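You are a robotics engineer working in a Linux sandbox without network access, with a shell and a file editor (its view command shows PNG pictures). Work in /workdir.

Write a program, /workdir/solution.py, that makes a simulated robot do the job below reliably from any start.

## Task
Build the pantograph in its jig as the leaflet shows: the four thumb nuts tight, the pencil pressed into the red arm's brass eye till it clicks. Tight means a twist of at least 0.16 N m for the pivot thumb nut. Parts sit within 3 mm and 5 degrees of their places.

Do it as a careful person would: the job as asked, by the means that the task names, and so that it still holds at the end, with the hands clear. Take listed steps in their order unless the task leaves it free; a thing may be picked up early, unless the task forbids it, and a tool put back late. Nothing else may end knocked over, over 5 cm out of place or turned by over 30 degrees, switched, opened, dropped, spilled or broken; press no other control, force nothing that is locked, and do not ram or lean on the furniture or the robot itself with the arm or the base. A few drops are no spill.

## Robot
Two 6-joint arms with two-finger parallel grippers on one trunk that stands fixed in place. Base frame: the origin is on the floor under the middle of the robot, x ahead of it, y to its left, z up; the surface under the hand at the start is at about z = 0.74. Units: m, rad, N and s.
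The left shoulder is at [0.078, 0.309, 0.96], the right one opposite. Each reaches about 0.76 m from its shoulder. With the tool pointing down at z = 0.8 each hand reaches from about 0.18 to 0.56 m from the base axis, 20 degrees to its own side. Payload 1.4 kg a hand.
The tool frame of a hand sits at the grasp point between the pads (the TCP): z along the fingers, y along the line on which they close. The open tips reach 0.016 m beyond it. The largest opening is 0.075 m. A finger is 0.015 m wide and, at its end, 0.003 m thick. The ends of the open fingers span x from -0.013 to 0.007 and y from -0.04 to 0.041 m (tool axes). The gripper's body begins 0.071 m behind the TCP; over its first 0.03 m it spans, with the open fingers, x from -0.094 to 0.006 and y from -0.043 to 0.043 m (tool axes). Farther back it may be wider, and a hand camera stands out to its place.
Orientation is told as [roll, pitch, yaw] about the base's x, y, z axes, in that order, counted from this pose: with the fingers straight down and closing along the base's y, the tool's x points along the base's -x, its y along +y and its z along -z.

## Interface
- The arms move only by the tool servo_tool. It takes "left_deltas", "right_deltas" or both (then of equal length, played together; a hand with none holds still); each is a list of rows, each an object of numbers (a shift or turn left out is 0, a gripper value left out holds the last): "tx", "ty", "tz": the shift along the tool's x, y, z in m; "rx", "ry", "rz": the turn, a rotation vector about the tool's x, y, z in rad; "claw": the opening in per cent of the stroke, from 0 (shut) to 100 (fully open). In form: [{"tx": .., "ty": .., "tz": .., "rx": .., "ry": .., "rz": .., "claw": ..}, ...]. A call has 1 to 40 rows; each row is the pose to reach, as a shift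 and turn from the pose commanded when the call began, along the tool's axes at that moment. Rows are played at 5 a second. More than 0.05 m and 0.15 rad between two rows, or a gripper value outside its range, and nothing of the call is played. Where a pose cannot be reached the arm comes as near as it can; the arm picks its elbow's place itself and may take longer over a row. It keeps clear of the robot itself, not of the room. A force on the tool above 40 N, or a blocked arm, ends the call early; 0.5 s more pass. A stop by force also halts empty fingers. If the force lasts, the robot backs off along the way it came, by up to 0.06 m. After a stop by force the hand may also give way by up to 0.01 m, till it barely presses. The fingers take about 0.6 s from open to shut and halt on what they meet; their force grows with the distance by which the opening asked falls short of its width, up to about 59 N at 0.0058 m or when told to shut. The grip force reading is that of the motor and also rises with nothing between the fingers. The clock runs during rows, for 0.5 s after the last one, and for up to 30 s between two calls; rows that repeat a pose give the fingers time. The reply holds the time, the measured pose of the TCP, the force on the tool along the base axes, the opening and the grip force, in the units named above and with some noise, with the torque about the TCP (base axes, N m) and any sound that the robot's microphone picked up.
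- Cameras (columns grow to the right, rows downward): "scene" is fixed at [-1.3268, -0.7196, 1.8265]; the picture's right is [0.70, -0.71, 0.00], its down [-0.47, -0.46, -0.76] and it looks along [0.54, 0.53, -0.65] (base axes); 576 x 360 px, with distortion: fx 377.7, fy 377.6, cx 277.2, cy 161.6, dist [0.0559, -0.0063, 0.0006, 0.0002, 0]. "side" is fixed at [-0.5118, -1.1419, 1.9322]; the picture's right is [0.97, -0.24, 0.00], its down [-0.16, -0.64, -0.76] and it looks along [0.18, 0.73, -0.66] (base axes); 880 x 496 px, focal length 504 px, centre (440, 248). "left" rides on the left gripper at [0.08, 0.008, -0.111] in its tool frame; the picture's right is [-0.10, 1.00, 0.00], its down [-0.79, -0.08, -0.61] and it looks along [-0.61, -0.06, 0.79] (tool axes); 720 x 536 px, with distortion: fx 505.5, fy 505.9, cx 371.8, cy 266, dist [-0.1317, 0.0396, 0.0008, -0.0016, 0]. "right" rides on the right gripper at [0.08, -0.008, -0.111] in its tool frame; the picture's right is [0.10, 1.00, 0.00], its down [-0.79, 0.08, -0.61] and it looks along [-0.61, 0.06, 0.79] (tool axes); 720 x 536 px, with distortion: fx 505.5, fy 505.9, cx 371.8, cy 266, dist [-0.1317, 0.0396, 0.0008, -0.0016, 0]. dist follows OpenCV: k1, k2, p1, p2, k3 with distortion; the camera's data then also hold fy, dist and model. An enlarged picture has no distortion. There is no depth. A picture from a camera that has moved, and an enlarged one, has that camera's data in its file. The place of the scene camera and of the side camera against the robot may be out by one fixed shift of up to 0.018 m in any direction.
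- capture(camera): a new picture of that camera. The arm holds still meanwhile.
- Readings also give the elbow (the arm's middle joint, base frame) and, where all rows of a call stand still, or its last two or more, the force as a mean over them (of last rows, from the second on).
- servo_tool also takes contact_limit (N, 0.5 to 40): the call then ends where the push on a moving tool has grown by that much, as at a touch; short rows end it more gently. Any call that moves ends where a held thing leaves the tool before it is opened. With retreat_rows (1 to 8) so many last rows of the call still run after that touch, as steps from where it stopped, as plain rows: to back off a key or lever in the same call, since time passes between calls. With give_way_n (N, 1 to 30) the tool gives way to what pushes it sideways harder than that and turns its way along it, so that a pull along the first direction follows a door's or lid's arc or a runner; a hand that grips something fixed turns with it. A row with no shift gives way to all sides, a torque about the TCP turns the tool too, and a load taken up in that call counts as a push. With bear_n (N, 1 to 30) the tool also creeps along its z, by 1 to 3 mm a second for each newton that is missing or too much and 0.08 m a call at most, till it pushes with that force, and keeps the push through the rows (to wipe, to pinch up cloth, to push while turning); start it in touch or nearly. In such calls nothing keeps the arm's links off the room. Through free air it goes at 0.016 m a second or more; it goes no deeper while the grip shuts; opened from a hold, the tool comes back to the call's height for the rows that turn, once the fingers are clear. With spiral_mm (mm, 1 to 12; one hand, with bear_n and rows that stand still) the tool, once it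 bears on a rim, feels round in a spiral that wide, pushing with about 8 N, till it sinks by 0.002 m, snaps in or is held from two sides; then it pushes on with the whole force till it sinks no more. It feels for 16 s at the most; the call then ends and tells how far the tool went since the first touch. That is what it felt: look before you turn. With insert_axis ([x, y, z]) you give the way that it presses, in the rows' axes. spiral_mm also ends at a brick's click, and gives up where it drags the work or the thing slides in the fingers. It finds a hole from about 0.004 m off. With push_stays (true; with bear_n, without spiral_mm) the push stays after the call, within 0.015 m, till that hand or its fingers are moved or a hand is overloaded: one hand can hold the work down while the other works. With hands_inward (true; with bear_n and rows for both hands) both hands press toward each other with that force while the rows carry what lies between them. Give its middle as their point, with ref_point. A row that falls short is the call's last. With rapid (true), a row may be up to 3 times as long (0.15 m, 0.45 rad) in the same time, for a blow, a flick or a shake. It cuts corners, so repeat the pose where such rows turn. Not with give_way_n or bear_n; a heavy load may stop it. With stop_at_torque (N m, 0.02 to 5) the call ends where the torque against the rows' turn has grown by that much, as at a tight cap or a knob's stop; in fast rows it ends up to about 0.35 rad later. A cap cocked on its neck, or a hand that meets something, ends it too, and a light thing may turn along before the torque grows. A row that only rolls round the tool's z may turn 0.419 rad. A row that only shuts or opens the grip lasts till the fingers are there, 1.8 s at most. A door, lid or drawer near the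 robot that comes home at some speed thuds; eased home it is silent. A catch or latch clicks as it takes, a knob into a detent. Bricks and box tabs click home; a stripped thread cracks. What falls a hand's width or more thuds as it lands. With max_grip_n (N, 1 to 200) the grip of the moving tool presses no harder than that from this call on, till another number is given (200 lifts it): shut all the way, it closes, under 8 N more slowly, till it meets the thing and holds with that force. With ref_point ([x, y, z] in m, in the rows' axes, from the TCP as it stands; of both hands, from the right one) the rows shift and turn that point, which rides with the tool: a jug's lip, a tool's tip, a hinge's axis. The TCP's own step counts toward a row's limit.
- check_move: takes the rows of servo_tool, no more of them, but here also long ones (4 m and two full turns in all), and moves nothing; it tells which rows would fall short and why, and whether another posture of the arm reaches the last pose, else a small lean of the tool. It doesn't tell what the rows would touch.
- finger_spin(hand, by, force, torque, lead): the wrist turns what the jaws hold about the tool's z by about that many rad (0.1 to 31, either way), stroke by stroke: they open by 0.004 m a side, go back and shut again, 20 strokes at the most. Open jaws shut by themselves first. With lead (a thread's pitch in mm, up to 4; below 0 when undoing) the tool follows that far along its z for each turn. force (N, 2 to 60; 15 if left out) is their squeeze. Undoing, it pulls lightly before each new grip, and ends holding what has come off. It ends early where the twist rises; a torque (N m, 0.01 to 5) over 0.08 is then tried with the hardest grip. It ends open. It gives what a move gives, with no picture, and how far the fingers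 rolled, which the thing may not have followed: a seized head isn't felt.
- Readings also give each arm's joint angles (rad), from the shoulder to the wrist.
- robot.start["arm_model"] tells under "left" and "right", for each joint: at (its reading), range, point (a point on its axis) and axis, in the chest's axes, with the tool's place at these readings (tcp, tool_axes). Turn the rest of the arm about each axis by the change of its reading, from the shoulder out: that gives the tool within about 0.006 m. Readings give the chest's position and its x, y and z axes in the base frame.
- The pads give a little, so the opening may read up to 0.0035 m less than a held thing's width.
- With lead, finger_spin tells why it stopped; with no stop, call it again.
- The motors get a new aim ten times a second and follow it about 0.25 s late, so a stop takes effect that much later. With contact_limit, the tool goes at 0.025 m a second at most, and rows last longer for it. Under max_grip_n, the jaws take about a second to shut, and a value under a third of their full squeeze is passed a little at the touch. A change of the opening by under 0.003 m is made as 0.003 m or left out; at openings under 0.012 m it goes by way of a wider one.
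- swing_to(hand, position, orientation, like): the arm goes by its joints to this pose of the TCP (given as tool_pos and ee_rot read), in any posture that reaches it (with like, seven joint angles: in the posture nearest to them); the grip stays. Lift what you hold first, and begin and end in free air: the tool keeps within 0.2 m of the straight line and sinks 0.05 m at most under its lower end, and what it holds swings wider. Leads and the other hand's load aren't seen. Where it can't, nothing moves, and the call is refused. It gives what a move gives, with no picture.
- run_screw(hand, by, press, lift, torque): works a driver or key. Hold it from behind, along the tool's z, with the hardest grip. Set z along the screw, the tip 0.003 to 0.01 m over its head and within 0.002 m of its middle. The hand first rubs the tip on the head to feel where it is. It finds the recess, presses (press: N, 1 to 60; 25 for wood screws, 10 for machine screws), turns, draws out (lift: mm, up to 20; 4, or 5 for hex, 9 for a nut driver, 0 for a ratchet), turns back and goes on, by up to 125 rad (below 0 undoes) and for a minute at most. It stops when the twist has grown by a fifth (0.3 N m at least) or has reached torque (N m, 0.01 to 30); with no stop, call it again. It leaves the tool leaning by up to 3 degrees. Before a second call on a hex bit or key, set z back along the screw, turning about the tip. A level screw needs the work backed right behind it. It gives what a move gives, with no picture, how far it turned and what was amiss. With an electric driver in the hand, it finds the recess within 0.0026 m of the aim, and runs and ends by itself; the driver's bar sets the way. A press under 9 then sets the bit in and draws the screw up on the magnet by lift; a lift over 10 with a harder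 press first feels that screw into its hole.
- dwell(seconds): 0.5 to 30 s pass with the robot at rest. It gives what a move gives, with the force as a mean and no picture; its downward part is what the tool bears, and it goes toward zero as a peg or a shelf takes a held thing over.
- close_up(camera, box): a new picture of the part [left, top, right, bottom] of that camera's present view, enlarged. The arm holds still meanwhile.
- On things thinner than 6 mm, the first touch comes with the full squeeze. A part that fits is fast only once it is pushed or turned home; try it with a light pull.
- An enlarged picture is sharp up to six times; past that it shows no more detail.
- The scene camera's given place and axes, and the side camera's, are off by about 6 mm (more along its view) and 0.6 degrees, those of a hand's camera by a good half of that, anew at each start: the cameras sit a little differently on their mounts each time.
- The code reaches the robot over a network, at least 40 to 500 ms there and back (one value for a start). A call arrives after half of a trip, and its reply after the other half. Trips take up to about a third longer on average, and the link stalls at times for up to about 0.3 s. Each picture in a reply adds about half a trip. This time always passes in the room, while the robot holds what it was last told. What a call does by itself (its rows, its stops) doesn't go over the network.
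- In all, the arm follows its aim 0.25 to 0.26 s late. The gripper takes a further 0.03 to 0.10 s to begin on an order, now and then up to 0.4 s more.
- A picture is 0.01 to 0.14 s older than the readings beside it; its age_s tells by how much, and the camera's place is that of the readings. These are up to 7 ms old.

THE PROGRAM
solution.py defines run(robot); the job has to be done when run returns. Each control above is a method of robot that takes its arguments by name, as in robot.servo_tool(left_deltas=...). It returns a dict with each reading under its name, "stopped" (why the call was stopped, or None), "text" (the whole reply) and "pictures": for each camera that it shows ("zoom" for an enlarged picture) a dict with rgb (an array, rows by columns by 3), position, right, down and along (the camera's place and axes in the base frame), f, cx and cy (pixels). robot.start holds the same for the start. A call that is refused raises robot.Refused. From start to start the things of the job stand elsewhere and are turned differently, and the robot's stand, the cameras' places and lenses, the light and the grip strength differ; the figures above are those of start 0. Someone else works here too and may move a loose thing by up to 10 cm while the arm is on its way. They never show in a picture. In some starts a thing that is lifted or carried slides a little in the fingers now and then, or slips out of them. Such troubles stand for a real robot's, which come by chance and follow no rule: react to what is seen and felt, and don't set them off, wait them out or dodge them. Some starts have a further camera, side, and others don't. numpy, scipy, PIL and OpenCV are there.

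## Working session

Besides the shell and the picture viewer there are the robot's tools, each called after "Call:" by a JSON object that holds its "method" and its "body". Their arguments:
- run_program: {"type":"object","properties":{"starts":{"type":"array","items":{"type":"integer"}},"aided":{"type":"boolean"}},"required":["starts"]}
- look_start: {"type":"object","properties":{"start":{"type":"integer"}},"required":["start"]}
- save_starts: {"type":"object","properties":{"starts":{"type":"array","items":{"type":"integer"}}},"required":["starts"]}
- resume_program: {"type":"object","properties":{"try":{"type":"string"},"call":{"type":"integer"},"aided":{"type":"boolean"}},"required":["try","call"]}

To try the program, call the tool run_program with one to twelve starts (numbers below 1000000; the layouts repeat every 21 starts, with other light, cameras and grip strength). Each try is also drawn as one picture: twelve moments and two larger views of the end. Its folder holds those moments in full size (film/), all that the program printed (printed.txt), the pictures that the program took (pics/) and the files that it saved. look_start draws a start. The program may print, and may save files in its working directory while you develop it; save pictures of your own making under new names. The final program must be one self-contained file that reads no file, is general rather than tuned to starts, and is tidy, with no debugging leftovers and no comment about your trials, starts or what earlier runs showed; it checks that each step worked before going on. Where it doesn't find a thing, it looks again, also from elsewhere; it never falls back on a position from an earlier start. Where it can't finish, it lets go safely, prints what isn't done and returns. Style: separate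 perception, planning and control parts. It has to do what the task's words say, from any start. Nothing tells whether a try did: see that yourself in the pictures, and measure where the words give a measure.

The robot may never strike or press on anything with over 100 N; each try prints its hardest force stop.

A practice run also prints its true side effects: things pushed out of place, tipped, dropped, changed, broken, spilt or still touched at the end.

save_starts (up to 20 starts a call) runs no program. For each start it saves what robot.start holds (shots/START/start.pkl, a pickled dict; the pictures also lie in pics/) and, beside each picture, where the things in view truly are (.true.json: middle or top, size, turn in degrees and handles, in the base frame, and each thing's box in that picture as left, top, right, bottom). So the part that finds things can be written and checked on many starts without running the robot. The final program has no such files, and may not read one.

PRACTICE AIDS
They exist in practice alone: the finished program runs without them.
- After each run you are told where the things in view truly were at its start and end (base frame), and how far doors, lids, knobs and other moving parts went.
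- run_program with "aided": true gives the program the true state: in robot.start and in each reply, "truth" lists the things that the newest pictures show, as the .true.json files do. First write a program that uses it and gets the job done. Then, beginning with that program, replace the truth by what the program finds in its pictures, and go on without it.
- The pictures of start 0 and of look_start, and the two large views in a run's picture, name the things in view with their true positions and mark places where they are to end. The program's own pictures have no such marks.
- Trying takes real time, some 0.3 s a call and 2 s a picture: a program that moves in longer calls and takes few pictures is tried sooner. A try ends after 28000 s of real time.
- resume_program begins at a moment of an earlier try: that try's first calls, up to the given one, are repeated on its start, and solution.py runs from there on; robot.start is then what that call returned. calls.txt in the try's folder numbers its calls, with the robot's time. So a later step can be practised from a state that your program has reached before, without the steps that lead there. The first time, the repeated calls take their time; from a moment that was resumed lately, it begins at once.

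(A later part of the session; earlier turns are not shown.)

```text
                                                                                                                                                                                                                                                                                                                                                                                                                                                                                                                                                                                                                                                                                                                                                                                                                                                                                                                                                                                                                                                                                                                                                                                                                                                                                                                                                                                                                                                                                                                                                                                                                                                                                                                                                                                                                                                                                                                                                                                                                                                                                                                                                                                                                                                                                                                                                RESULT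 489s {'left': 1, 'right': 6} undone ['right', 'anchor', 'tracer', 'yellow arm', 'lower link', 'red arm', 'upper link', 'far nut', 'left nut', 'right nut', 'tracer nut', 'pencil', 'far joint', 'left joint', 'right joint', 'tracer joint']

start 87: the program ran to its end; ended at 1818 s after 1046 calls; force stops 0; side effects: none; picture: runs/051_start87/film.png
truly, at the start (base frame, m): pivot post middle [0.413, -0.383, 0.767], turned -116.0 degrees; tracer post middle [0.436, -0.251, 0.749], turned 122.0 degrees; pivot post middle [0.717, -0.293, 0.767], turned -14.0 degrees; pivot post middle [0.378, -0.332, 0.749], turned -22.0 degrees; anchor block middle [0.326, 0.138, 0.763], turned -138.0 degrees; anchor arm middle [0.443, 0.357, 0.759], turned 180.0 degrees; link arm middle [0.443, 0.397, 0.759], turned 180.0 degrees; pencil arm middle [0.443, 0.437, 0.759], turned 180.0 degrees; link arm middle [0.443, 0.477, 0.759], turned 180.0 degrees; pivot thumb nut middle [0.427, -0.186, 0.747], turned 175.0 degrees; pivot thumb nut middle [0.418, -0.281, 0.747], turned -162.0 degrees; pivot thumb nut middle [0.346, -0.253, 0.747], turned 37.0 degrees; pivot thumb nut middle [0.622, -0.369, 0.747], turned 67.0 degrees; pantograph pencil middle [0.485, -0.351, 0.783], turned -104.0 degrees; arm rest middle [0.443, 0.417, 0.748], turned -90.0 degrees; pencil stand middle [0.485, -0.351, 0.762], turned -104.0 degrees
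truly, at the end (base frame, m): pivot post middle [0.608, 0.08, 0.771], turned -90.0 degrees; tracer post middle [0.393, 0.08, 0.771], turned -2.0 degrees; pivot post middle [0.5, 0.17, 0.771], turned -2.0 degrees; pivot post middle [0.5, -0.01, 0.771], turned 88.0 degrees; anchor block middle [0.392, 0.26, 0.767], turned -90.0 degrees; anchor arm middle [0.5, 0.17, 0.777], turned 140.0 degrees; link arm middle [0.446, 0.125, 0.783], turned -140.0 degrees; pencil arm middle [0.499, -0.01, 0.783], turned -140.0 degrees; link arm middle [0.446, 0.035, 0.777], turned 140.0 degrees; pivot thumb nut middle [0.608, 0.08, 0.793], turned 171.0 degrees; pivot thumb nut middle [0.5, -0.01, 0.793], turned -177.0 degrees; pivot thumb nut middle [0.5, 0.17, 0.793], turned 44.0 degrees; pivot thumb nut middle [0.393, 0.08, 0.793], turned 102.0 degrees; pantograph pencil middle [0.392, -0.099, 0.786], turned -59.0 degrees; arm rest middle [0.443, 0.417, 0.748], turned -90.0 degrees; pencil stand middle [0.486, -0.351, 0.762], turned -104.0 degrees
                                                                                                                                                                                                                                                                                                                                                                                                                                                                                                                                                                                                                                                                                                                                                                                                                                                                                                                                                                                                                                                                                                                                                                                                                                                                                                                                                                                                    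                                                                                                                                                                                                                                                                                                                                                                                                                                                                                                                                                                                                                                                                                                                                                                                                                                                                                                                                                                                                                                                                                                                                                           RESULT 1818s {'tracer': 1} undone []

start 88: the program ran to its end; ended at 1872 s after 1028 calls; force stops 0; side effects: none; picture: runs/051_start88/film.png
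truly, at the start (base frame, m): pivot post middle [0.721, -0.389, 0.767], turned -29.0 degrees; tracer post middle [0.751, -0.222, 0.749], turned -165.0 degrees; pivot post middle [0.579, -0.261, 0.767], turned 107.0 degrees; pivot post middle [0.453, -0.27, 0.767], turned 13.0 degrees; anchor block middle [0.81, -0.268, 0.763], turned -150.0 degrees; anchor arm middle [0.565, 0.259, 0.759], turned 179.0 degrees; link arm middle [0.565, 0.299, 0.759], turned 179.0 degrees; pencil arm middle [0.566, 0.339, 0.759], turned 179.0 degrees; link arm middle [0.566, 0.379, 0.759], turned 179.0 degrees; pivot thumb nut middle [0.737, -0.443, 0.747], turned 18.0 degrees; pivot thumb nut middle [0.446, -0.476, 0.747], turned -36.0 degrees; pivot thumb nut middle [0.491, -0.332, 0.747], turned 172.0 degrees; pivot thumb nut middle [0.373, -0.063, 0.747], turned -100.0 degrees; pantograph pencil middle [0.43, -0.413, 0.783], turned -111.0 degrees; brass thumb nut middle [0.455, 0.56, 0.747], turned -90.0 degrees; pencil stand middle [0.43, -0.413, 0.762], turned -111.0 degrees
truly, at the end (base frame, m): 
                                                                                                                                                                                                                                                                                                                                                                                                                                                                                                                                                                                                                                                                                                                                                                                                                                                                                                                                                                                                                                                                                                                                                                                                                                                                                                                              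                                                                                                                                                                                                                                                                                                                                                                                                                                                                                                                                                                                                                                                                                                                                                                                                                                                                                                                                                                                                                                                                                                                                             RESULT 1872s {'tracer nut': 6} undone ['tracer nut', 'pencil', 'far joint', 'left joint', 'right joint', 'tracer joint']

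start 89: the program ran to its end; ended at 1541 s after 805 calls; force stops 0; side effects: none; picture: runs/051_start89/film.png
truly, at the start (base frame, m): pivot post middle [0.285, -0.412, 0.767], turned 118.0 degrees; tracer post middle [0.538, -0.245, 0.757], turned 91.0 degrees; pivot post middle [0.399, -0.291, 0.767], turned 51.0 degrees; pivot post middle [0.416, -0.334, 0.767], turned -117.0 degrees; anchor block middle [0.346, -0.323, 0.763], turned 9.0 degrees; anchor arm middle [0.55, 0.263, 0.759], turned -166.0 degrees; link arm middle [0.54, 0.302, 0.759], turned -166.0 degrees; pencil arm middle [0.531, 0.341, 0.759], turned -166.0 degrees; link arm middle [0.522, 0.38, 0.759], turned -166.0 degrees; pivot thumb nut middle [0.287, -0.331, 0.747], turned -72.0 degrees; pivot thumb nut middle [0.269, -0.068, 0.747], turned 131.0 degrees; pivot thumb nut middle [0.437, -0.474, 0.747], turned 33.0 degrees; pivot thumb nut middle [0.66, -0.291, 0.747], turned 46.0 degrees; pantograph pencil middle [0.518, -0.473, 0.783], turned -87.0 degrees; brass thumb nut middle [0.355, 0.56, 0.747], turned -90.0 degrees; side upright middle [0.46, 0.585, 0.845], turned -90.0 degrees
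truly, at the end (base frame, m): pivot post middle [0.45, -0.11, 0.771], turned -92.0 degrees; tracer post middle [0.343, -0.02, 0.771], turned 88.0 degrees; pivot post middle [0.45, 0.07, 0.771], turned 88.0 degrees; pivot post middle [0.557, -0.02, 0.771], turned 180.0 degrees; anchor block middle [0.343, 0.16, 0.767], turned 0.0 degrees; anchor arm middle [0.45, 0.07, 0.777], turned 140.0 degrees; link arm middle [0.396, 0.025, 0.783], turned -140.0 degrees; pencil arm middle [0.45, -0.11, 0.783], turned -140.0 degrees; link arm middle [0.396, -0.065, 0.777], turned 140.0 degrees; pivot thumb nut middle [0.45, -0.11, 0.793], turned -55.0 degrees; pivot thumb nut middle [0.45, 0.07, 0.793], turned -3.0 degrees; pivot thumb nut middle [0.557, -0.02, 0.793], turned 57.0 degrees; pivot thumb nut middle [0.343, -0.02, 0.793], turned 39.0 degrees; pantograph pencil middle [0.342, -0.199, 0.786], turned -45.0 degrees; side upright middle [0.46, 0.585, 0.845], turned -90.0 degrees; brass thumb nut middle [0.355, 0.56, 0.747], turned -90.0 degrees
                                                                                                                                                                                                                                                                                                                                                                                                                                                                                                                                                                                                                                                                                                                                                                                                                                                                                                                                                                                                                                                                                                                                                                                                                                                                                                                                                                                            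                                                                                                                                                                                                                                                                                                                                                                                                                                                                                                                                                                                                                                                                                                                                                                                                                                                                                                                                                                                                                                                                                                                                                                   RESULT 1541s {'anchor': 1} undone []

start 90: the program ran to its end; ended at 2747 s after 1339 calls; force stops 0; side effects: none; picture: runs/051_start90/film.png
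truly, at the start (base frame, m): pivot post middle [0.704, -0.07, 0.767], turned -96.0 degrees; tracer post middle [0.626, -0.207, 0.749], turned 74.0 degrees; pivot post middle [0.739, -0.038, 0.749], turned 62.0 degrees; pivot post middle [0.424, -0.248, 0.767], turned -113.0 degrees; anchor block middle [0.737, -0.339, 0.763], turned 158.0 degrees; anchor arm middle [0.555, 0.305, 0.759], turned 180.0 degrees; link arm middle [0.555, 0.345, 0.759], turned 180.0 degrees; pencil arm middle [0.555, 0.385, 0.759], turned 180.0 degrees; link arm middle [0.555, 0.425, 0.759], turned 180.0 degrees; pivot thumb nut middle [0.593, -0.384, 0.747], turned -19.0 degrees; pivot thumb nut middle [0.405, -0.427, 0.747], turned -120.0 degrees; pivot thumb nut middle [0.392, -0.191, 0.747], turned 69.0 degrees; pivot thumb nut middle [0.374, -0.308, 0.747], turned -121.0 degrees; pantograph pencil middle [0.515, -0.395, 0.783], turned -90.0 degrees; pencil stand middle [0.515, -0.395, 0.762], turned -90.0 degrees; brass thumb nut middle [0.455, 0.61, 0.747], turned -90.0 degrees
truly, at the end (base frame, m): pivot post middle [0.55, 0.12, 0.771], turned -91.0 degrees; tracer post middle [0.443, 0.03, 0.771], turned -92.0 degrees; pivot post middle [0.55, -0.06, 0.771], turned 0.0 degrees; pivot post middle [0.657, 0.03, 0.771], turned -91.0 degrees; anchor block middle [0.443, 0.21, 0.767], turned 180.0 degrees; anchor arm middle [0.55, 0.12, 0.777], turned 140.0 degrees; link arm middle [0.497, -0.015, 0.777], turned 140.0 degrees; pencil arm middle [0.55, -0.06, 0.783], turned -140.0 degrees; link arm middle [0.497, 0.075, 0.783], turned -140.0 degrees; pivot thumb nut middle [0.443, 0.03, 0.793], turned -17.0 degrees; pivot thumb nut middle [0.55, 0.092, 0.773], turned 9.0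 degrees; pivot thumb nut middle [0.657, 0.03, 0.793], turned 20.0 degrees; pivot thumb nut middle [0.55, -0.06, 0.793], turned -106.0 degrees; pantograph pencil middle [0.515, -0.395, 0.783], turned -90.0 degrees; pencil stand middle [0.515, -0.395, 0.762], turned -90.0 degrees; brass thumb nut middle [0.455, 0.61, 0.747], turned -90.0 degrees
                                                                                                                                                                                                                                                                                                                                                                                                                                                                                                                                                                                                                                                                                                                                                                                                                                                                                                                                                                                                                                                                                                                                                                                                                                                                                                                                                                                                                                                                                                                                                                                                                                                                                                                                                                                                                                                                                                                                                                                                                                                                                                                                     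                                                                                                                                                                                                                                                                                               RESULT 2747s {'right': 1, 'upper link': 1, 'far nut': 1, 'left nut': 6} undone ['left nut', 'pencil', 'far joint', 'left joint', 'right joint', 'tracer joint']

start 91: the program ran to its end; ended at 2165 s after 1187 calls; force stops 0; side effects: none; picture: runs/051_start91/film.png
truly, at the start (base frame, m): pivot post middle [0.355, -0.393, 0.767], turned -41.0 degrees; tracer post middle [0.693, -0.36, 0.749], turned -59.0 degrees; pivot post middle [0.359, -0.301, 0.767], turned 150.0 degrees; pivot post middle [0.676, -0.271, 0.767], turned -115.0 degrees; anchor block middle [0.492, -0.446, 0.763], turned 133.0 degrees; anchor arm middle [0.39, 0.278, 0.759], turned 167.0 degrees; link arm middle [0.399, 0.317, 0.759], turned 167.0 degrees; pencil arm middle [0.408, 0.356, 0.759], turned 167.0 degrees; link arm middle [0.416, 0.395, 0.759], turned 167.0 degrees; pivot thumb nut middle [0.303, -0.37, 0.747], turned 109.0 degrees; pivot thumb nut middle [0.308, -0.282, 0.747], turned -30.0 degrees; pivot thumb nut middle [0.609, -0.439, 0.747], turned -117.0 degrees; pivot thumb nut middle [0.403, -0.278, 0.747], turned 173.0 degrees; pantograph pencil middle [0.416, -0.453, 0.783], turned -67.0 degrees; pencil stand middle [0.416, -0.453, 0.762], turned -67.0 degrees; post holder middle [0.515, -0.355, 0.749], turned -90.0 degrees
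truly, at the end (base frame, m): pivot post middle [0.557, -0.02, 0.771], turned 0.0 degrees; tracer post middle [0.343, -0.02, 0.771], turned 89.0 degrees; pivot post middle [0.45, 0.07, 0.771], turned -91.0 degrees; pivot post middle [0.45, -0.11, 0.771], turned -92.0 degrees; anchor block middle [0.343, 0.16, 0.767], turned -90.0 degrees; anchor arm middle [0.45, 0.069, 0.777], turned 140.0 degrees; link arm middle [0.397, 0.024, 0.783], turned -140.0 degrees; pencil arm middle [0.451, -0.11, 0.783], turned -140.0 degrees; link arm middle [0.397, -0.065, 0.777], turned 140.0 degrees; pivot thumb nut middle [0.343, -0.02, 0.793], turned 169.0 degrees; pivot thumb nut middle [0.45, 0.07, 0.793], turned -93.0 degrees; pivot thumb nut middle [0.45, -0.11, 0.793], turned -89.0 degrees; pivot thumb nut middle [0.557, -0.02, 0.793], turned 161.0 degrees; pantograph pencil middle [0.344, -0.201, 0.786], turned -15.0 degrees; side upright middle [0.46, 0.585, 0.845], turned -90.0 degrees; pencil stand middle [0.416, -0.453, 0.762], turned -67.0 degrees
                                                                                                                                                                                                                                                                                                                                                                                                                                                                                                                                                                                                                                                                                                                                                                                                                                                                                                                                                                                                                                                                                                                                                                                                                                                                                                                                                                                       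                                                                                                                                                                                                                                                                                                                                                                                                                                                                                                                                                                                                                                                                                                                                                                                                                                                                                                                                                                                                                                                                                                                                                                     RESULT 2165s {'right nut': 2} undone []

start 92: the program ran to its end; ended at 1933 s after 920 calls; force stops 0; side effects: none; picture: runs/051_start92/film.png
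truly, at the start (base frame, m): pivot post middle [0.394, -0.133, 0.767], turned 61.0 degrees; tracer post middle [0.482, -0.271, 0.749], turned 35.0 degrees; pivot post middle [0.444, -0.238, 0.767], turned -90.0 degrees; pivot post middle [0.751, 0.095, 0.767], turned -173.0 degrees; anchor block middle [0.376, -0.014, 0.763], turned -18.0 degrees; anchor arm middle [0.472, 0.417, 0.759], turned 156.0 degrees; link arm middle [0.488, 0.454, 0.759], turned 156.0 degrees; pencil arm middle [0.505, 0.49, 0.759], turned 156.0 degrees; link arm middle [0.521, 0.526, 0.759], turned 156.0 degrees; pivot thumb nut middle [0.442, -0.289, 0.747], turned -10.0 degrees; pivot thumb nut middle [0.714, -0.108, 0.747], turned -71.0 degrees; pivot thumb nut middle [0.752, -0.304, 0.747], turned -10.0 degrees; pivot thumb nut middle [0.402, -0.204, 0.747], turned 68.0 degrees; pantograph pencil middle [0.6, -0.309, 0.783], turned -94.0 degrees; pencil stand middle [0.6, -0.309, 0.762], turned -94.0 degrees
truly, at the end (base frame, m): pivot post middle [0.657, 0.13, 0.771], turned 89.0 degrees; tracer post middle [0.443, 0.13, 0.771], turned -2.0 degrees; pivot post middle [0.55, 0.22, 0.771], turned -2.0 degrees; pivot post middle [0.55, 0.04, 0.771], turned -91.0 degrees; anchor block middle [0.443, 0.31, 0.767], turned 0.0 degrees; anchor arm middle [0.55, 0.219, 0.777], turned 140.0 degrees; link arm middle [0.497, 0.085, 0.777], turned 140.0 degrees; pencil arm middle [0.55, 0.039, 0.783], turned -140.0 degrees; link arm middle [0.496, 0.175, 0.783], turned -140.0 degrees; pivot thumb nut middle [0.55, 0.22, 0.793], turned -39.0 degrees; pivot thumb nut middle [0.55, 0.04, 0.793], turned -91.0 degrees; pivot thumb nut middle [0.443, 0.13, 0.793], turned -132.0 degrees;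 pivot thumb nut middle [0.657, 0.13, 0.793], turned 90.0 degrees; pantograph pencil middle [0.443, -0.051, 0.786], turned -60.0 degrees; arm rest middle [0.497, 0.472, 0.748], turned -114.0 degrees; brass thumb nut middle [0.455, 0.71, 0.747], turned -90.0 degrees
                                                                                                                                                                                                                                                                                                                                                                                                                                                                                                                                                                                                                                                                                                                                                                                                                                                                                                                                                                                                                                                                                                                                                                                                                                                                                                                                                                                                                                                                                                                                                                                                                                                                                                                                                                                                                                                                                                                                                                                                                                                                                                                                                                                                                      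                                                                                                                                                                                                                                                                                                                                          RESULT 1933s {'right': 1} undone []

start 93: the program ran to its end; ended at 1836 s after 939 calls; force stops 0; side effects: none; picture: runs/051_start93/film.png
truly, at the start (base frame, m): pivot post middle [0.607, -0.375, 0.767], turned 165.0 degrees; tracer post middle [0.627, -0.1, 0.749], turned 140.0 degrees; pivot post middle [0.415, -0.362, 0.767], turned 0.0 degrees; pivot post middle [0.6, -0.274, 0.767], turned 135.0 degrees; anchor block middle [0.675, -0.414, 0.763], turned 47.0 degrees; anchor arm middle [0.565, 0.248, 0.759], turned 176.0 degrees; link arm middle [0.568, 0.288, 0.759], turned 176.0 degrees; pencil arm middle [0.571, 0.328, 0.759], turned 176.0 degrees; link arm middle [0.574, 0.368, 0.759], turned 176.0 degrees; pivot thumb nut middle [0.361, -0.334, 0.747], turned -49.0 degrees; pivot thumb nut middle [0.535, -0.269, 0.747], turned 131.0 degrees; pivot thumb nut middle [0.497, -0.454, 0.747], turned 129.0 degrees; pivot thumb nut middle [0.302, -0.287, 0.747], turned -157.0 degrees; pantograph pencil middle [0.354, -0.424, 0.783], turned -117.0 degrees; pencil stand middle [0.354, -0.424, 0.762], turned -117.0 degrees; brass thumb nut middle [0.355, 0.56, 0.747], turned -90.0 degrees
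truly, at the end (base frame, m): pivot post middle [0.557, -0.02, 0.771], turned 179.0 degrees; tracer post middle [0.343, -0.02, 0.771], turned -92.0 degrees; pivot post middle [0.45, 0.07, 0.771], turned 88.0 degrees; pivot post middle [0.45, -0.11, 0.771], turned 88.0 degrees; anchor block middle [0.343, 0.16, 0.767], turned -180.0 degrees; anchor arm middle [0.45, 0.07, 0.777], turned 140.0 degrees; link arm middle [0.396, -0.065, 0.777], turned 140.0 degrees; pencil arm middle [0.449, -0.11, 0.783], turned -140.0 degrees; link arm middle [0.396, 0.025, 0.783], turned -140.0 degrees; pivot thumb nut middle [0.557, -0.02, 0.793], turned -31.0 degrees; pivot thumb nut middle [0.343, -0.02, 0.793], turned 54.0 degrees; pivot thumb nut middle [0.45, 0.07, 0.793], turned 118.0 degrees; pivot thumb nut middle [0.45, -0.11, 0.793], turned -147.0 degrees; pantograph pencil middle [0.342, -0.2, 0.786], turned -75.0 degrees; pencil stand middle [0.354, -0.424, 0.762], turned -117.0 degrees; side upright middle [0.46, 0.585, 0.845], turned -90.0 degrees
                                                                                                                                                                                                                                                                                                                                                                                                                                                                                                                                                                                                                                                                                                                                                                                                                                                                                                                                                                                                                                                                                                                                                                                                                                                                                                                                                                                       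                                                                                                                                                                                                                                                                                                                                                                                                                                                                                                                                                                                                                                                                                                                                                                                                                                                                                                                                                                                                                                                                                                                                                                    RESULT 1836s {'tracer nut': 1} undone []
```

```bash
cd /workdir; grep -n -E "^[a-z]+( [a-z]+)?: |CRASH" runs/051_start*/printed.txt | cut -c1-170; grep -h nudge runs/051_start*/printed.txt | cut -c1-150 | head -120
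```

```text
runs/051_start82/printed.txt:25:right: the pivot post is not where it was
runs/051_start85/printed.txt:89:red arm: the left arm was stopped: stopped in row 5 (left hand): the held thing left the tool; the commanded pose is now the measured one
runs/051_start85/printed.txt:114:upper link: the left arm was stopped: stopped in row 5 (left hand): the held thing left the tool; the commanded pose is now the measured 
runs/051_start86/printed.txt:19:left: the pivot post is not where it was
runs/051_start86/printed.txt:35:right: the right arm was stopped: stopped in row 5 (right hand): the arm was blocked; the commanded pose is now the measured one
runs/051_start86/printed.txt:43:right: the pivot post is not where it was
runs/051_start86/printed.txt:51:right: the right arm was stopped: stopped in row 5 (right hand): the arm was blocked; the commanded pose is now the measured one
runs/051_start86/printed.txt:59:right: the pivot post is not where it was
runs/051_start86/printed.txt:67:right: the right arm was stopped: stopped in row 4 (right hand): the arm was blocked; the commanded pose is now the measured one
runs/051_start86/printed.txt:75:right: the right arm was stopped: stopped in row 5 (right hand): the arm was blocked; the commanded pose is now the measured one
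runs/051_start87/printed.txt:50:tracer: the tracer post is not where it was
runs/051_start88/printed.txt:164:tracer nut: the fingers closed to 0.0000 m on the thumb nut
runs/051_start88/printed.txt:189:tracer nut: the thumb nut cannot be brought to its place
runs/051_start88/printed.txt:207:tracer nut: the thumb nut cannot be brought to its place
runs/051_start88/printed.txt:217:tracer nut: the thumb nut is not where it was
runs/051_start88/printed.txt:230:tracer nut: the thumb nut cannot be brought to its place
runs/051_start88/printed.txt:256:tracer nut: the thumb nut cannot be brought to its place
runs/051_start89/printed.txt:38:anchor: the right arm was stopped: stopped in row 7 (right hand): the held thing left the tool; the commanded pose is now the measured one
runs/051_start90/printed.txt:33:right: the fingers closed to 0.0000 m on the pivot post
runs/051_start90/printed.txt:115:upper link: the left arm was stopped: stopped in row 6 (left hand): the held thing left the tool; the commanded pose is now the measured 
runs/051_start90/printed.txt:143:far nut: the fingers closed to 0.0000 m on the nut
runs/051_start90/printed.txt:194:left nut: the fingers closed to 0.0041 m on the nut
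runs/051_start90/printed.txt:203:left nut: the fingers closed to 0.0041 m on the nut
runs/051_start90/printed.txt:244:left nut: no thumb nut is found
runs/051_start90/printed.txt:259:left nut: no thumb nut is found
runs/051_start90/printed.txt:265:left nut: no thumb nut is found
runs/051_start90/printed.txt:273:left nut: no thumb nut is found
runs/051_start91/printed.txt:192:right nut: the nut does not go over its stud
runs/051_start91/printed.txt:247:right nut: the nut does not go over its stud
runs/051_start92/printed.txt:32:right: the left arm was stopped: stopped in row 5 (left hand): the held thing left the tool; the commanded pose is now the measured one
runs/051_start93/printed.txt:159:tracer nut: the fingers closed to 0.0000 m on the thumb nut
[403 784s]   nudge True from z 31.3 [3.1 0.1 0.6] [-8.4, -5.0, 2.0]
[541 1084s]   nudge True from z 31.0 [ 2.9 -0.1  0.4] [-7.2, -6.9, 1.1]
[627 1304s]   nudge True from z 30.1 [ 2.3  0.1 -0.1] [-7.7, -5.4, 0.2]
[709 1508s]   nudge False from z 36.6 [10.9 -1.   1.4] [-2.7, -2.9, 0.2]
[720 1521s]   nudge True from z 30.4 [ 2.  -0.2  0.3] [-3.8, -5.1, 1.7]
[334 555s]   nudge True from z 31.4 [ 3.4 -0.5  0.8] [-7.9, 4.9, 1.0]
[451 824s]   nudge True from z 31.2 [3.2 0.  0.9] [-6.9, -5.6, 2.8]
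[530 1046s]   nudge True from z 30.8 [2.7 0.1 0.7] [-6.8, -3.3, 0.9]
[625 1273s]   nudge True from z 30.3 [1.9 0.2 0.5] [-5.8, -5.9, -0.2]
[374 544s]   nudge False from z 36.6 [10.4 -0.5  1.4] [-6.7, -3.6, 0.9]
[387 558s]   nudge True from z 29.9 [2.5 0.2 0.7] [-8.5, -4.8, 0.6]
[520 830s]   nudge True from z 29.4 [2.3 0.1 0.5] [-6.5, -6.7, 0.0]
[600 1040s]   nudge False from z 36.2 [10.  -0.5  1.3] [-6.6, -1.5, 0.1]
[608 1049s]   nudge False from z 35.8 [12.1 -0.5  1.3] [-5.1, -1.6, -0.1]
[617 1058s]   nudge False from z 35.9 [10.1  0.5  1.4] [-6.5, -1.0, -0.3]
[625 1067s]   nudge False from z 35.9 [11.3  0.2  1.3] [-4.9, -1.7, 0.3]
[636 1080s]   nudge True from z 29.9 [ 1.1 -0.5  0.4] [-8.1, -0.1, -0.6]
[725 1284s]   nudge True from z 30.9 [2.3 0.4 0.4] [-4.1, -4.6, 2.7]
[420 701s]   nudge True from z 32.3 [ 3.6 -0.3  0.6] [-8.4, -3.9, 1.3]
[541 982s]   nudge True from z 31.6 [ 3.5 -0.8 -0.5] [-6.3, -6.5, 0.0]
[633 1216s]   nudge True from z 30.8 [ 2.2 -0.1  0.5] [-5.8, -3.2, 0.5]
[709 1430s]   nudge True from z 33.3 [ 2.9 -0.2  0.2] [-6.1, -6.1, 5.6]
[362 565s]   nudge False from z 37.4 [11.7  0.2  1.8] [-5.8, 3.1, 0.3]
[370 574s]   nudge False from z 38.0 [9.9 0.6 2.3] [-3.9, 0.8, 0.8]
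[378 583s]   nudge False from z 35.7 [10.5 -0.6  1.5] [-6.2, 3.0, 0.2]
[387 593s]   nudge False from z 35.3 [10.1  0.7  1.6] [-6.4, 2.9, -0.3]
[396 603s]   nudge False from z 35.5 [10.9 -0.   1.2] [-5.8, 2.6, -0.3]
[412 620s]   nudge True from z 36.0 [ 5.8  0.7 -0.4] [-6.9, 3.2, 0.2]
[428 637s]   nudge True from z 31.9 [2.8 0.6 1.4] [-7.7, 2.7, 1.8]
[554 897s]   nudge True from z 32.8 [ 3.2  1.  -0.1] [-5.5, 1.9, 2.8]
[647 1113s]   nudge False from z 36.6 [11.8 -0.5  1.6] [-6.3, -4.8, -0.3]
[655 1122s]   nudge False from z 35.6 [11.9 -0.6  0.6] [-5.4, -3.7, -0.7]
[663 1131s]   nudge False from z 34.6 [11.5 -0.6  1.5] [-5.5, -4.7, -0.6]
[671 1140s]   nudge False from z 35.3 [12.5 -0.4  1.4] [-5.9, -3.6, 0.0]
[682 1151s]   nudge False from z 35.2 [12.   0.   1.4] [-5.9, -4.2, -0.7]
[694 1164s]   nudge False from z 35.4 [11.8  0.   1.5] [-6.3, -3.2, 0.0]
[702 1173s]   nudge False from z 35.0 [13.3 -0.1  1.5] [-7.1, -4.9, 0.1]
[711 1182s]   nudge False from z 35.2 [11.7  0.   1.3] [-5.3, -4.0, -0.5]
[723 1195s]   nudge False from z 35.1 [12.5  0.1  1.4] [-5.9, -4.2, -0.2]
[731 1204s]   nudge False from z 34.8 [11.3  0.1  1.5] [-4.9, -4.0, -0.2]
[746 1219s]   nudge False from z 35.4 [11.6 -0.1  1.9] [-6.1, -4.7, 0.2]
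[759 1233s]   nudge True from z 35.1 [ 5.2 -0.2  0.6] [-6.5, -4.6, 0.2]
[910 1523s]   nudge True from z 37.8 [ 4.9 -0.1  0.8] [-4.3, -3.5, 1.2]
[919 1534s]   nudge True from z 31.6 [ 2.8 -0.1  0.8] [-5.2, -4.7, 2.4]
[390 623s]   nudge True from z 31.1 [ 3.8 -0.4  1.4] [-10.0, -4.7, 2.8]
[586 981s]   nudge True from z 30.2 [2.5 0.3 0.7] [-7.9, 4.0, 0.9]
[705 1221s]   nudge False from z 37.2 [11.8 -0.7  1.8] [-7.5, -2.4, -1.1]
[714 1230s]   nudge False from z 35.1 [11.8 -0.   1.5] [-3.6, -1.4, -0.3]
[722 1239s]   nudge False from z 34.8 [11.5  0.1  1.1] [-7.4, -1.8, 0.4]
[730 1249s]   nudge True from z 28.8 [ 3.2 -0.2  0.6] [-7.3, -2.5, 1.4]
[363 575s]   nudge True from z 30.4 [3.2 0.1 1. ] [-8.2, -3.7, 1.5]
[497 848s]   nudge True from z 30.6 [ 2.6 -0.6  0.4] [-3.3, 6.3, -0.6]
[589 1059s]   nudge True from z 30.1 [ 2.6 -0.6  0.2] [-7.0, -1.4, -0.4]
[669 1257s]   nudge False from z 37.2 [10.5 -0.2  1.2] [-1.7, -2.5, 0.0]
[679 1269s]   nudge True from z 31.4 [2.6 0.4 0.5] [-3.5, -3.8, 2.9]
[453 820s]   nudge False from z 37.6 [10.5 -0.4  1.1] [-7.5, 3.0, -0.1]
[463 834s]   nudge True from z 32.0 [ 2.9 -0.4  1. ] [-10.7, 4.1, 2.2]
[659 1223s]   nudge False from z 36.7 [14.3 -1.4  8.8] [-1.6, -0.2, 1.3]
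[669 1234s]   nudge False from z 36.7 [12.5 -1.1  3.5] [-1.6, -0.7, 0.7]
[679 1246s]   nudge False from z 35.5 [16.9 -2.  13.1] [-2.3, -1.9, 1.3]
[689 1258s]   nudge False from z 35.1 [11.5 -1.3  1.3] [-5.2, -4.5, 0.1]
[697 1268s]   nudge False from z 34.1 [10.9 -1.   1.4] [-5.4, -5.6, 0.9]
[708 1281s]   nudge False from z 34.3 [11.1 -0.9  1.1] [-5.2, -5.7, 0.7]
[718 1292s]   nudge False from z 34.3 [14.3 -1.3  6.4] [-3.8, -3.6, 0.1]
[730 1307s]   nudge True from z 30.3 [ 6.  -0.6  1.2] [-7.2, -6.7, 2.0]
[796 1426s]   nudge True from z 31.4 [ 4.  -0.1  0.9] [-7.4, -4.5, 1.7]
[940 1733s]   nudge True from z 37.4 [ 4.7 -0.3 -3.1] [-5.1, -4.3, 0.1]
[953 1749s]   nudge True from z 31.2 [ 3.1 -0.4  0.5] [-5.5, -4.6, 1.9]
[362 650s]   nudge True from z 32.1 [2.6 0.  0.5] [-8.2, -4.2, 1.9]
[478 915s]   nudge True from z 31.6 [2.4 0.3 0.9] [-5.5, -5.6, 1.7]
[577 1153s]   nudge False from z 37.1 [11.8 -1.3  2.5] [-5.9, -3.4, -0.2]
[589 1167s]   nudge False from z 37.0 [12.  -1.7  2. ] [-5.0, -2.8, -0.5]
[598 1178s]   nudge False from z 35.9 [11.9 -1.4  1.8] [-5.4, -3.3, -0.1]
[609 1191s]   nudge False from z 35.3 [12.3 -1.2  2.8] [-5.2, -3.4, -0.5]
[621 1206s]   nudge False from z 36.0 [12.2 -1.3  1.4] [-5.2, -3.8, -0.8]
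[630 1219s]   nudge True from z 35.5 [ 0.8  1.1 -1.9] [-6.6, -3.3, -1.1]
[646 1238s]   nudge True from z 37.4 [1.1 0.1 1.1] [-7.1, -4.4, -0.4]
[661 1255s]   nudge False from z 41.4 [10.4 -0.9  2.5] [-5.3, -3.0, 0.9]
[676 1272s]   nudge False from z 41.3 [ 8.1 -0.6  2.2] [-5.2, -3.7, -0.3]
[691 1288s]   nudge False from z 41.1 [ 9.2 -0.9  2.4] [-5.9, -3.1, 0.0]
[699 1299s]   nudge False from z 41.3 [12.1 -0.5  1.4] [-6.4, -3.5, 0.1]
[714 1316s]   nudge False from z 40.6 [9.  0.  2.1] [-5.2, -3.0, 0.0]
[726 1330s]   nudge False from z 41.0 [10.8 -1.4  2.7] [-6.0, -3.0, 0.1]
[741 1347s]   nudge False from z 40.6 [10.1 -0.8  2.5] [-5.6, -2.0, 0.5]
[773 1397s]   nudge True from z 38.7 [ 2.1 -0.2  1.4] [-7.1, -3.0, 0.2]
[783 1411s]   nudge True from z 38.3 [2.  0.  0.9] [-5.5, -2.5, 0.3]
[795 1425s]   nudge False from z 42.0 [12.   0.4  2.2] [-6.4, -3.0, -0.3]
[810 1442s]   nudge False from z 41.0 [9.8 0.4 2. ] [-4.9, -3.0, -0.4]
[818 1454s]   nudge True from z 36.6 [ 1.9 -0.2  1. ] [-7.3, -2.1, 0.1]
[828 1466s]   nudge False from z 41.7 [11.4  0.5  2.4] [-5.7, -1.7, 0.2]
[841 1481s]   nudge False from z 41.0 [10.5  0.6  1.6] [-6.3, -2.3, -0.1]
[856 1498s]   nudge False from z 41.0 [10.4  0.5  2.2] [-5.4, -2.6, -0.8]
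[863 1508s]   nudge False from z 40.2 [9.7 0.4 2.3] [-5.5, -1.7, -0.1]
[878 1525s]   nudge False from z 40.3 [11.   0.2  3.1] [-6.0, -1.3, -0.2]
[891 1540s]   nudge False from z 40.5 [11.   0.3  2.1] [-5.7, -2.7, -0.5]
[902 1553s]   nudge False from z 40.8 [8.8 0.6 2.1] [-5.6, -2.1, -0.4]
[911 1564s]   nudge False from z 40.5 [10.4  0.4  1.1] [-5.8, -2.6, -0.4]
[926 1582s]   nudge False from z 40.5 [10.3  0.9  2. ] [-6.2, -2.2, 0.0]
[961 1629s]   nudge True from z 35.0 [ 5.9 -0.7  1.5] [-4.1, -4.0, 0.5]
[1059 1868s]   nudge True from z 32.1 [1.4 0.  0.4] [-4.8, -3.3, 2.1]
[373 654s]   nudge True from z 30.2 [ 2.7 -0.   0.5] [-9.8, 2.4, 2.4]
[539 1023s]   nudge True from z 31.3 [2.  0.2 0.5] [-6.5, 1.4, 1.2]
[624 1253s]   nudge True from z 32.5 [ 2.6 -0.2  1. ] [-7.9, -5.9, 3.2]
[771 1603s]   nudge True from z 30.8 [ 1.6 -0.1  0.1] [-5.6, 3.8, 0.5]
[418 666s]   nudge True from z 32.8 [ 2.7 -0.1  1.1] [-7.0, -4.5, 0.5]
[551 940s]   nudge True from z 32.5 [ 2.9 -0.4  1.2] [-6.4, -5.9, -0.1]
[652 1175s]   nudge True from z 31.1 [3.5 0.4 0.5] [-6.3, -4.3, 1.2]
[768 1500s]   nudge True from z 36.6 [ 4.1  1.  -1.3] [-1.5, -4.1, -0.3]
[779 1514s]   nudge True from z 35.6 [5.4 0.5 0.7] [-4.1, -3.6, -0.2]
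[795 1531s]   nudge True from z 30.1 [2.  0.8 0.1] [-3.3, -5.5, 0.9]
```

```bash
cd /workdir; sed -n '/STEP right/,$p' runs/051_start86/printed.txt | cut -c1-200 | head -90; grep prepared runs/051_start86/printed.txt
```

```text
[143 276s] STEP right
[148 288s]  drag pivot post 0.66 right [ 740 -116  799] L74 y114 -> [ 668 -150  799] L74 y113 
[150 300s]   nofix
[151 300s]   measure pivot post 0.81 77 [ 9.   0.4 -5.2] [ 753.3 -110.   734.7] yaw 35 tilt 0.5
right: the right arm was stopped: stopped in row 5 (right hand): the arm was blocked; the commanded pose is now the measured one
[153 304s] REGROUP [('right', None, 0.0)]
[ck 154 call 154 t=306]
[154 306s] STEP right
[163 318s]   occupant None
[166 324s]  drag pivot post 0.74 right [ 737 -107  799] L76 y-83 -> [ 665 -141  799] L76 y-84 
[168 336s]   nofix
[169 336s]   measure pivot post 0.32 80 [ 1.8  3.6 -0.4] [ 745.9 -106.5  739.5] yaw 41 tilt 2.1
right: the pivot post is not where it was
[169 336s] REGROUP [('right', None, 0.0)]
[ck 170 call 170 t=338]
[170 338s] STEP right
[179 350s]   occupant None
[182 357s]  drag pivot post 0.69 right [ 740 -117  799] L76 y114 -> [ 668 -151  799] L76 y113 
[184 369s]   nofix
[185 369s]   measure pivot post 0.88 79 [ 9.  -0.4 -5.8] [ 753.7 -110.7  734.1] yaw 34 tilt 1.0
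right: the right arm was stopped: stopped in row 5 (right hand): the arm was blocked; the commanded pose is now the measured one
[187 373s] REGROUP [('right', None, 0.0)]
[ck 188 call 188 t=375]
[188 375s] STEP right
[197 387s]   occupant None
[200 394s]  drag pivot post 0.72 right [ 738 -107  799] L76 y-83 -> [ 657 -146  799] L76 y-84 
[202 405s]   nofix
[202 405s]   measure pivot post 0.42 80 [-10.3   7.3  -5.8] [ 734.3 -103.2  734.2] yaw 43 tilt 2.0
right: the pivot post is not where it was
[202 405s] REGROUP [('right', None, 0.0)]
[ck 203 call 203 t=408]
[203 408s] STEP right
[212 420s]   occupant None
[215 427s]  drag pivot post 0.7 right [ 740 -117  799] L76 y114 -> [ 668 -151  799] L76 y113 
[217 439s]   nofix
[218 439s]   measure pivot post 0.82 80 [ 8.7 -0.8 -5.4] [ 753.5 -111.1  734.6] yaw 34 tilt 0.9
right: the right arm was stopped: stopped in row 4 (right hand): the arm was blocked; the commanded pose is now the measured one
[220 442s] REGROUP [('right', None, 0.0)]
[ck 221 call 221 t=445]
[221 445s] STEP right
[230 456s]   occupant None
[233 463s]  drag pivot post 0.7 right [ 733 -116  799] L78 y97 -> [ 651 -154  799] L78 y95 
[235 474s]   nofix
[236 474s]   measure pivot post 0.56 80 [ 4.6 -1.5 -3.8] [ 749.7 -111.8  736.1] yaw 37 tilt 0.8
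right: the right arm was stopped: stopped in row 5 (right hand): the arm was blocked; the commanded pose is now the measured one
                                                                                                                                                                                                        
[75 165s] prepared [404.3 133.2 760. ] yaw -6 tilt 0.0 [('tracer p', np.float64(0.7), 40, -20), ('thumb nu', np.float64(0.78), 33, -15), ('thumb nu', np.float64(0.77), 34, 6), ('pencil i', np.float64(0.81), 46, -32), ('anchor b', np.float64(0.77), 37, -28), ('thumb nu', np.float64(0.81), 64, -29), ('pivot po', np.float64(0.74), 57, -14), ('pivot po', np.float64(0.66), 64, -9), ('pivot po', np.float64(0.65), 74, -11), ('thumb nu', np.float64(0.75), 33, -3), ('anchor a', np.float64(0.75), 51, 41), ('link arm', 0.62, 53, 44), ('link arm', 0.76, 57, 51), ('post hol', np.float64(0.51), 54, -22)]
```

```bash
cd /workdir; python dev/lg2.py 051_start86 147 154 | cut -c1-260; cat dev/lg2.py; cat src/60_terrain.py; cat src/25_robot.py
```

```text
149 servo r 23 0.0 [776.6 -84.7 801.1] [ 0.3   1.5   0.68 -0.22  1.36 -1.58] [-2.4, 0.2, 2.4] 0.0 
152 servo r 5 None [776.  -82.9 756.8] [ 0.3   1.68  0.45 -0.15  1.36 -1.57] [3.6, 1.3, -1.2] 0.0 stopped in row 5 (right hand): the arm was blocked; the commanded pose is now the measured
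153 swing r 0 [] [770.6 -84.5 736.9] [ 0.3   1.72  0.41 -0.11  1.36 -1.57] [4.9, 0.5, -2.4] 0.0 
154 servo r 9 16 [775.6 -85.6 800.8] [ 0.3   1.49  0.66 -0.17  1.35 -1.57] [1.2, 0.2, -1.2] 0.012 
exec(open('/workdir/dev/h.py').read())
np.set_printoptions(precision=4,suppress=True,linewidth=200)
run,a,b=sys.argv[1],int(sys.argv[2]),int(sys.argv[3])
log=pickle.load(open(f'/workdir/runs/{run}/log.pkl','rb'))
for n,name,kw,r in log:
    if a<=n<=b and name in('servo_tool','swing_to'):
        side='right' if 'right_deltas' in kw or kw.get('hand')=='right' else 'left'
        rows=kw.get(side+'_deltas',[])
        print(n,name[:5],side[0],len(rows),rows and rows[-1].get('claw') and round(rows[-1]['claw']),np.round(np.array(r[side+'_tool_pos'])*1000,1),np.round(np.delete(r[side+'_joint angles'],2),2),r[side+'_contact_force'],r[side+'_opening'],extra(r)[:90])

# ----------------------------------------------------------------------------
# Planning: the room that the hand has over the table
# ----------------------------------------------------------------------------

MARGINS = (0.001, 0.003, 0.006, 0.012, 0.02)


FINGER_SKINS = [skin(solid, spacing) for solid, spacing in zip(FINGER_SOLIDS[1], (0.004, 0.009))]
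BODY_SKIN = np.vstack([skin(PALM, 0.013), skin(WRIST, 0.025), skin(CAMERA_BODY, 0.009)])


def hand_points(opening):
    """Points on the fingertips, and on the rest of the hand."""
    tips, roots = (np.vstack([(points + Y * opening / 2) * (1, side, 1) for side in (-1, 1)]) for points in FINGER_SKINS)
    return tips, np.vstack([roots, BODY_SKIN])


class Terrain:
    """The height of all that stands on the table, also widened by each of the margins."""
    CELL = 0.002
    ORIGIN = np.array([-0.35, -0.75])
    SIZE = (500, 850)

    def __init__(self, scene, without=None):
        self.to_jig = inv(scene.jig)
        self.height = np.full(self.SIZE, TABLE, np.float32)
        self.height[:, int((WORK_AREA[1, 1] - self.ORIGIN[1]) / self.CELL):] = TABLE + CLUTTER_HEIGHT
        paper = cv2.resize(scene.paper().astype(np.uint8), self.SIZE[::-1], interpolation=cv2.INTER_NEAREST)
        self.height = np.maximum(self.height, TABLE + np.minimum(cv2.distanceTransform(paper, cv2.DIST_L2, 3) * 0.006, 0.3))
        for solid in scene.fixtures() + [s for thing in scene.things if thing is not without for s in thing.solids]:
            outline = cv2.convexHull((self.cells(solid.corners)[:, ::-1] * 8).round().astype(np.int32))
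            mask = cv2.fillConvexPoly(np.zeros(self.SIZE, np.uint8), outline, 1, shift=3) > 0
            self.height[mask] = np.maximum(self.height[mask], solid.corners[:, 2].max())
        self.widened = np.stack([cv2.dilate(self.height, cv2.getStructuringElement(
            cv2.MORPH_ELLIPSE, (2 * int(margin / self.CELL) + 1,) * 2)).ravel() for margin in MARGINS], 1)

    def cells(self, points):
        return (points @ self.to_jig[:2, :3].T + self.to_jig[:2, 3] - self.ORIGIN) / self.CELL

    def over(self, points):
        """How high points are over the terrain, for each margin."""
        cells = np.clip(self.cells(points) + 0.5, 0, np.subtract(self.SIZE, 1)).astype(int)
        return points[..., 2:] - self.widened[cells[..., 0] * self.SIZE[1] + cells[..., 1]]

    def rested(self, shape, T):
        """T, raised out of what it lies on."""
        points = apply(T, shape.skin)
        sunk = -self.over(points[points[:, 2] < points[:, 2].min() + 0.002])[:, 0]
        return shifted(T, Z * sunk[sunk < 0.006].max(initial=0))

    def crowding(self, tools, opening):
        """The cost of the hand's nearness to things at many poses; infinite where it would touch."""
        tips, body = hand_points(opening)
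        costs = []
        for batch in np.array_split(tools, len(tools) // 200 + 1):
            tip_room, body_room = (self.over(np.einsum("nab,pb->npa", batch[:, :3, :3], points) + batch[:, None, :3, 3]).min(1)
                                   for points in (tips, body))
            costs.append((tip_room[:, :4] < (0.0005, 0.001, 0.0015, 0.002)) @ (1e6, 1.5, 0.6, 0.2)
                         + (body_room[:, 1:] < (0.002, 0.005, 0.008, 0.012)) @ (1e6, 2.0, 0.6, 0.2))
        costs = np.concatenate(costs)
        return np.where(costs < 1e5, costs, np.inf)
# ----------------------------------------------------------------------------
# The robot: its gripper's shape and its arms' kinematics
# ----------------------------------------------------------------------------

STROKE = 0.075
FINGER_PIECES = [np.array(points) / 1000 for points in (
    [(7.3, 0, 12.8), (7.3, 2.2, 12.8), (-7, 0, 15), (-7, 3, 15), (7.5, 0, -16), (7.5, 7, -16),
     (-31, 0, -16), (-31, 6, -16)],
    [(7.5, 0, -16), (7.5, 7, -16), (-31, 0, -16), (-31, 6, -16), (8, 0, -71), (8, 24, -71), (8, 24, -55),
     (-66, 0, -50), (-66, 8, -50), (-94, 0, -66), (-94, 12, -66)])]
FINGER_SOLIDS = {side: [Solid(piece * (1, side, 1)) for piece in FINGER_PIECES] for side in (-1, 1)}
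PALM = Solid(box_corners((-0.096, -0.048, -0.105), (0.010, 0.048, -0.068)))
RAIL = Solid(box_corners((-0.02, -0.075, -0.09), (0.011, 0.075, -0.066)))
WRIST = Solid(box_corners((-0.085, -0.04, -0.21), (-0.005, 0.04, -0.105)))
CAMERA_BODY = Solid(box_corners((-0.016, -0.02, -0.022), (0.008, 0.02, 0.003))).at(pose((0.08, 0, -0.111), ry(-0.657)))
HAND_OUTLINE = np.vstack([skin(PALM, 0.03), skin(RAIL, 0.03), skin(WRIST, 0.04), skin(CAMERA_BODY, 0.03),
                          box_corners((0, -0.045, -0.03), (0, 0.045, 0.015))])

HARD_RANGE = np.array([[-2.58, 3.01], [-1.53, 2.05], [0.45, 3.05], [-1.53, 1.53], [0.04, 3.1], [-2.05, 2.05]])
JOINT_RANGE = HARD_RANGE + np.outer([0.03, 0.05, 0.08, 0.04, 0.04, 0.04], [1, -1])
LINKS = np.array([(0.02, 0, 0), (0, 0, 0.264), (-0.06, 0, 0.245), (0, 0, 0.074), (0, 0, 0), (0.044, 0, 0.1663)])
LINK_MASSES = ((1, 1.4, (0, 0, 0.13)), (2, 1.0, (-0.05, 0, 0.12)), (3, 0.45, (0, 0, 0.05)),
               (4, 0.4, (0, 0, 0)), (5, 0.8, (0, 0, 0.07)))


def fingers(opening):
    return [solid.at(pose(Y * side * opening / 2)) for side in (-1, 1) for solid in FINGER_SOLIDS[side]]


def finger_edges(opening):
    """The fingers' outer front edges and their ends, in the tool's frame."""
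    parts = []
    for side in (-1, 1):
        tip, knee, bend, root = (np.array([(7.25, 1.57, 12.8), (7.3, 6.8, -16.4), (7.5, 7.2, -16.4), (7.55, 23.3, -54.9)])
                                 / 1000 + Y * opening / 2) * (1, side, 1)
        parts += [line_edges(tip, knee, -side * Y, 14, DARK, 0.08), line_edges(bend, root, -side * Y, 14, DARK, 0.12),
                  line_edges(tip, tip - side * Y * 0.002, -Z, 3, DARK, 0.3)]
    return join(parts)


def tool_turn(yaw, lean):
    """Fingers down, then leaning ahead by lean with the camera behind and low, then turned by yaw."""
    return rz(yaw) @ ry(-lean) @ DOWN


class Chain:
    """An arm's six joints, as the motors' readings have them."""

    def __init__(self, side, shoulder):
        self.side, self.shoulder = side, np.array(shoulder, float)
        self.axes = np.array([Z * side, Y, Y, Y, X * side, Z * side])

    def frames(self, q):
        s, T, frames = self.side, pose(self.shoulder), []
        for R, link in zip((rz(s * q[0]), ry(q[1]), ry(q[2]), ry(q[3]), rx(s * (q[4] - np.pi / 2)), rz(s * q[5])), LINKS):
            frames.append(pose(T[:3, 3], T[:3, :3] @ R))
            T = pose(apply(frames[-1], link), frames[-1][:3, :3])
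        return np.array(frames + [T])

    def tool(self, q):
        return self.frames(q)[6]

    def jacobian(self, q, point=(0, 0, 0)):
        """How a point of the tool shifts and turns with each joint, in the base's axes."""
        frames = self.frames(q)
        axes = np.einsum("jab,jb->ja", frames[:6, :3, :3], self.axes)
        return np.vstack([np.cross(axes, apply(frames[6], point) - frames[:6, :3, 3]).T, axes.T])

    def weight(self, q):
        """The torque of the arm's own weight on each joint."""
        frames = self.frames(q)
        axes = np.einsum("jab,jb->ja", frames[:6, :3, :3], self.axes)
        torque = np.zeros(6)
        for link, mass, centre in LINK_MASSES:
            arm = apply(frames[link], centre) - frames[:6, :3, 3]
            torque += 9.81 * mass * (arm[:, 0] * axes[:, 1] - arm[:, 1] * axes[:, 0]) * (np.arange(6) <= link)
        return torque

    def body_room(self, q):
        """How far the hand is from the plate and the foot on which the arm stands."""
        x, y, z = (apply(self.tool(q), HAND_OUTLINE) - self.shoulder).T
        plate = np.maximum.reduce([x - 0.12, -self.side * y - 0.148, abs(z + 0.1265) - 0.0075])
        return min(plate.min(), np.maximum(np.hypot(x, y) - 0.05, z - 0.051).min())

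    def joints(self, T):
        """Joint angles for tool poses. A pose out of reach gives a straight elbow."""
        R = T[..., :3, :3]
        wrist = T[..., :3, 3] - R @ LINKS[5] - self.shoulder
        azimuth = np.arctan2(wrist[..., 1], wrist[..., 0])
        c, s = np.cos(azimuth)[..., None], np.sin(azimuth)[..., None]
        out, across, up = c * R[..., 0, :] + s * R[..., 1, :], c * R[..., 1, :] - s * R[..., 0, :], R[..., 2, :]
        pitch = np.arctan2(out[..., 2], up[..., 2]) % (2 * np.pi)
        c, s = np.cos(pitch)[..., None], np.sin(pitch)[..., None]
        first, last = c * out - s * up, s * out + c * up
        roll, spin = np.arctan2(-across[..., 2], last[..., 2]), np.arctan2(-first[..., 1], first[..., 0])
        r = np.hypot(wrist[..., 0], wrist[..., 1]) - LINKS[0, 0] - LINKS[3, 2] * np.sin(pitch)
        z = wrist[..., 2] - LINKS[3, 2] * np.cos(pitch)
        upper, lower = LINKS[1, 2], norm(LINKS[2])
        bend = np.arccos(np.clip((r * r + z * z - upper ** 2 - lower ** 2) / (2 * upper * lower), -1, 1))
        shoulder = np.arctan2(r, z) - np.arctan2(lower * np.sin(bend), upper + lower * np.cos(bend))
        elbow = bend + np.arctan2(-LINKS[2, 0], LINKS[2, 2])
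        return np.stack([self.side * azimuth, shoulder, elbow, pitch - shoulder - elbow,
                         self.side * roll + np.pi / 2, self.side * spin], -1)


def joint_room(q):
    """How far the joints are from their nearest limit."""
    return np.minimum(q - JOINT_RANGE[:, 0], JOINT_RANGE[:, 1] - q).min(-1)
```

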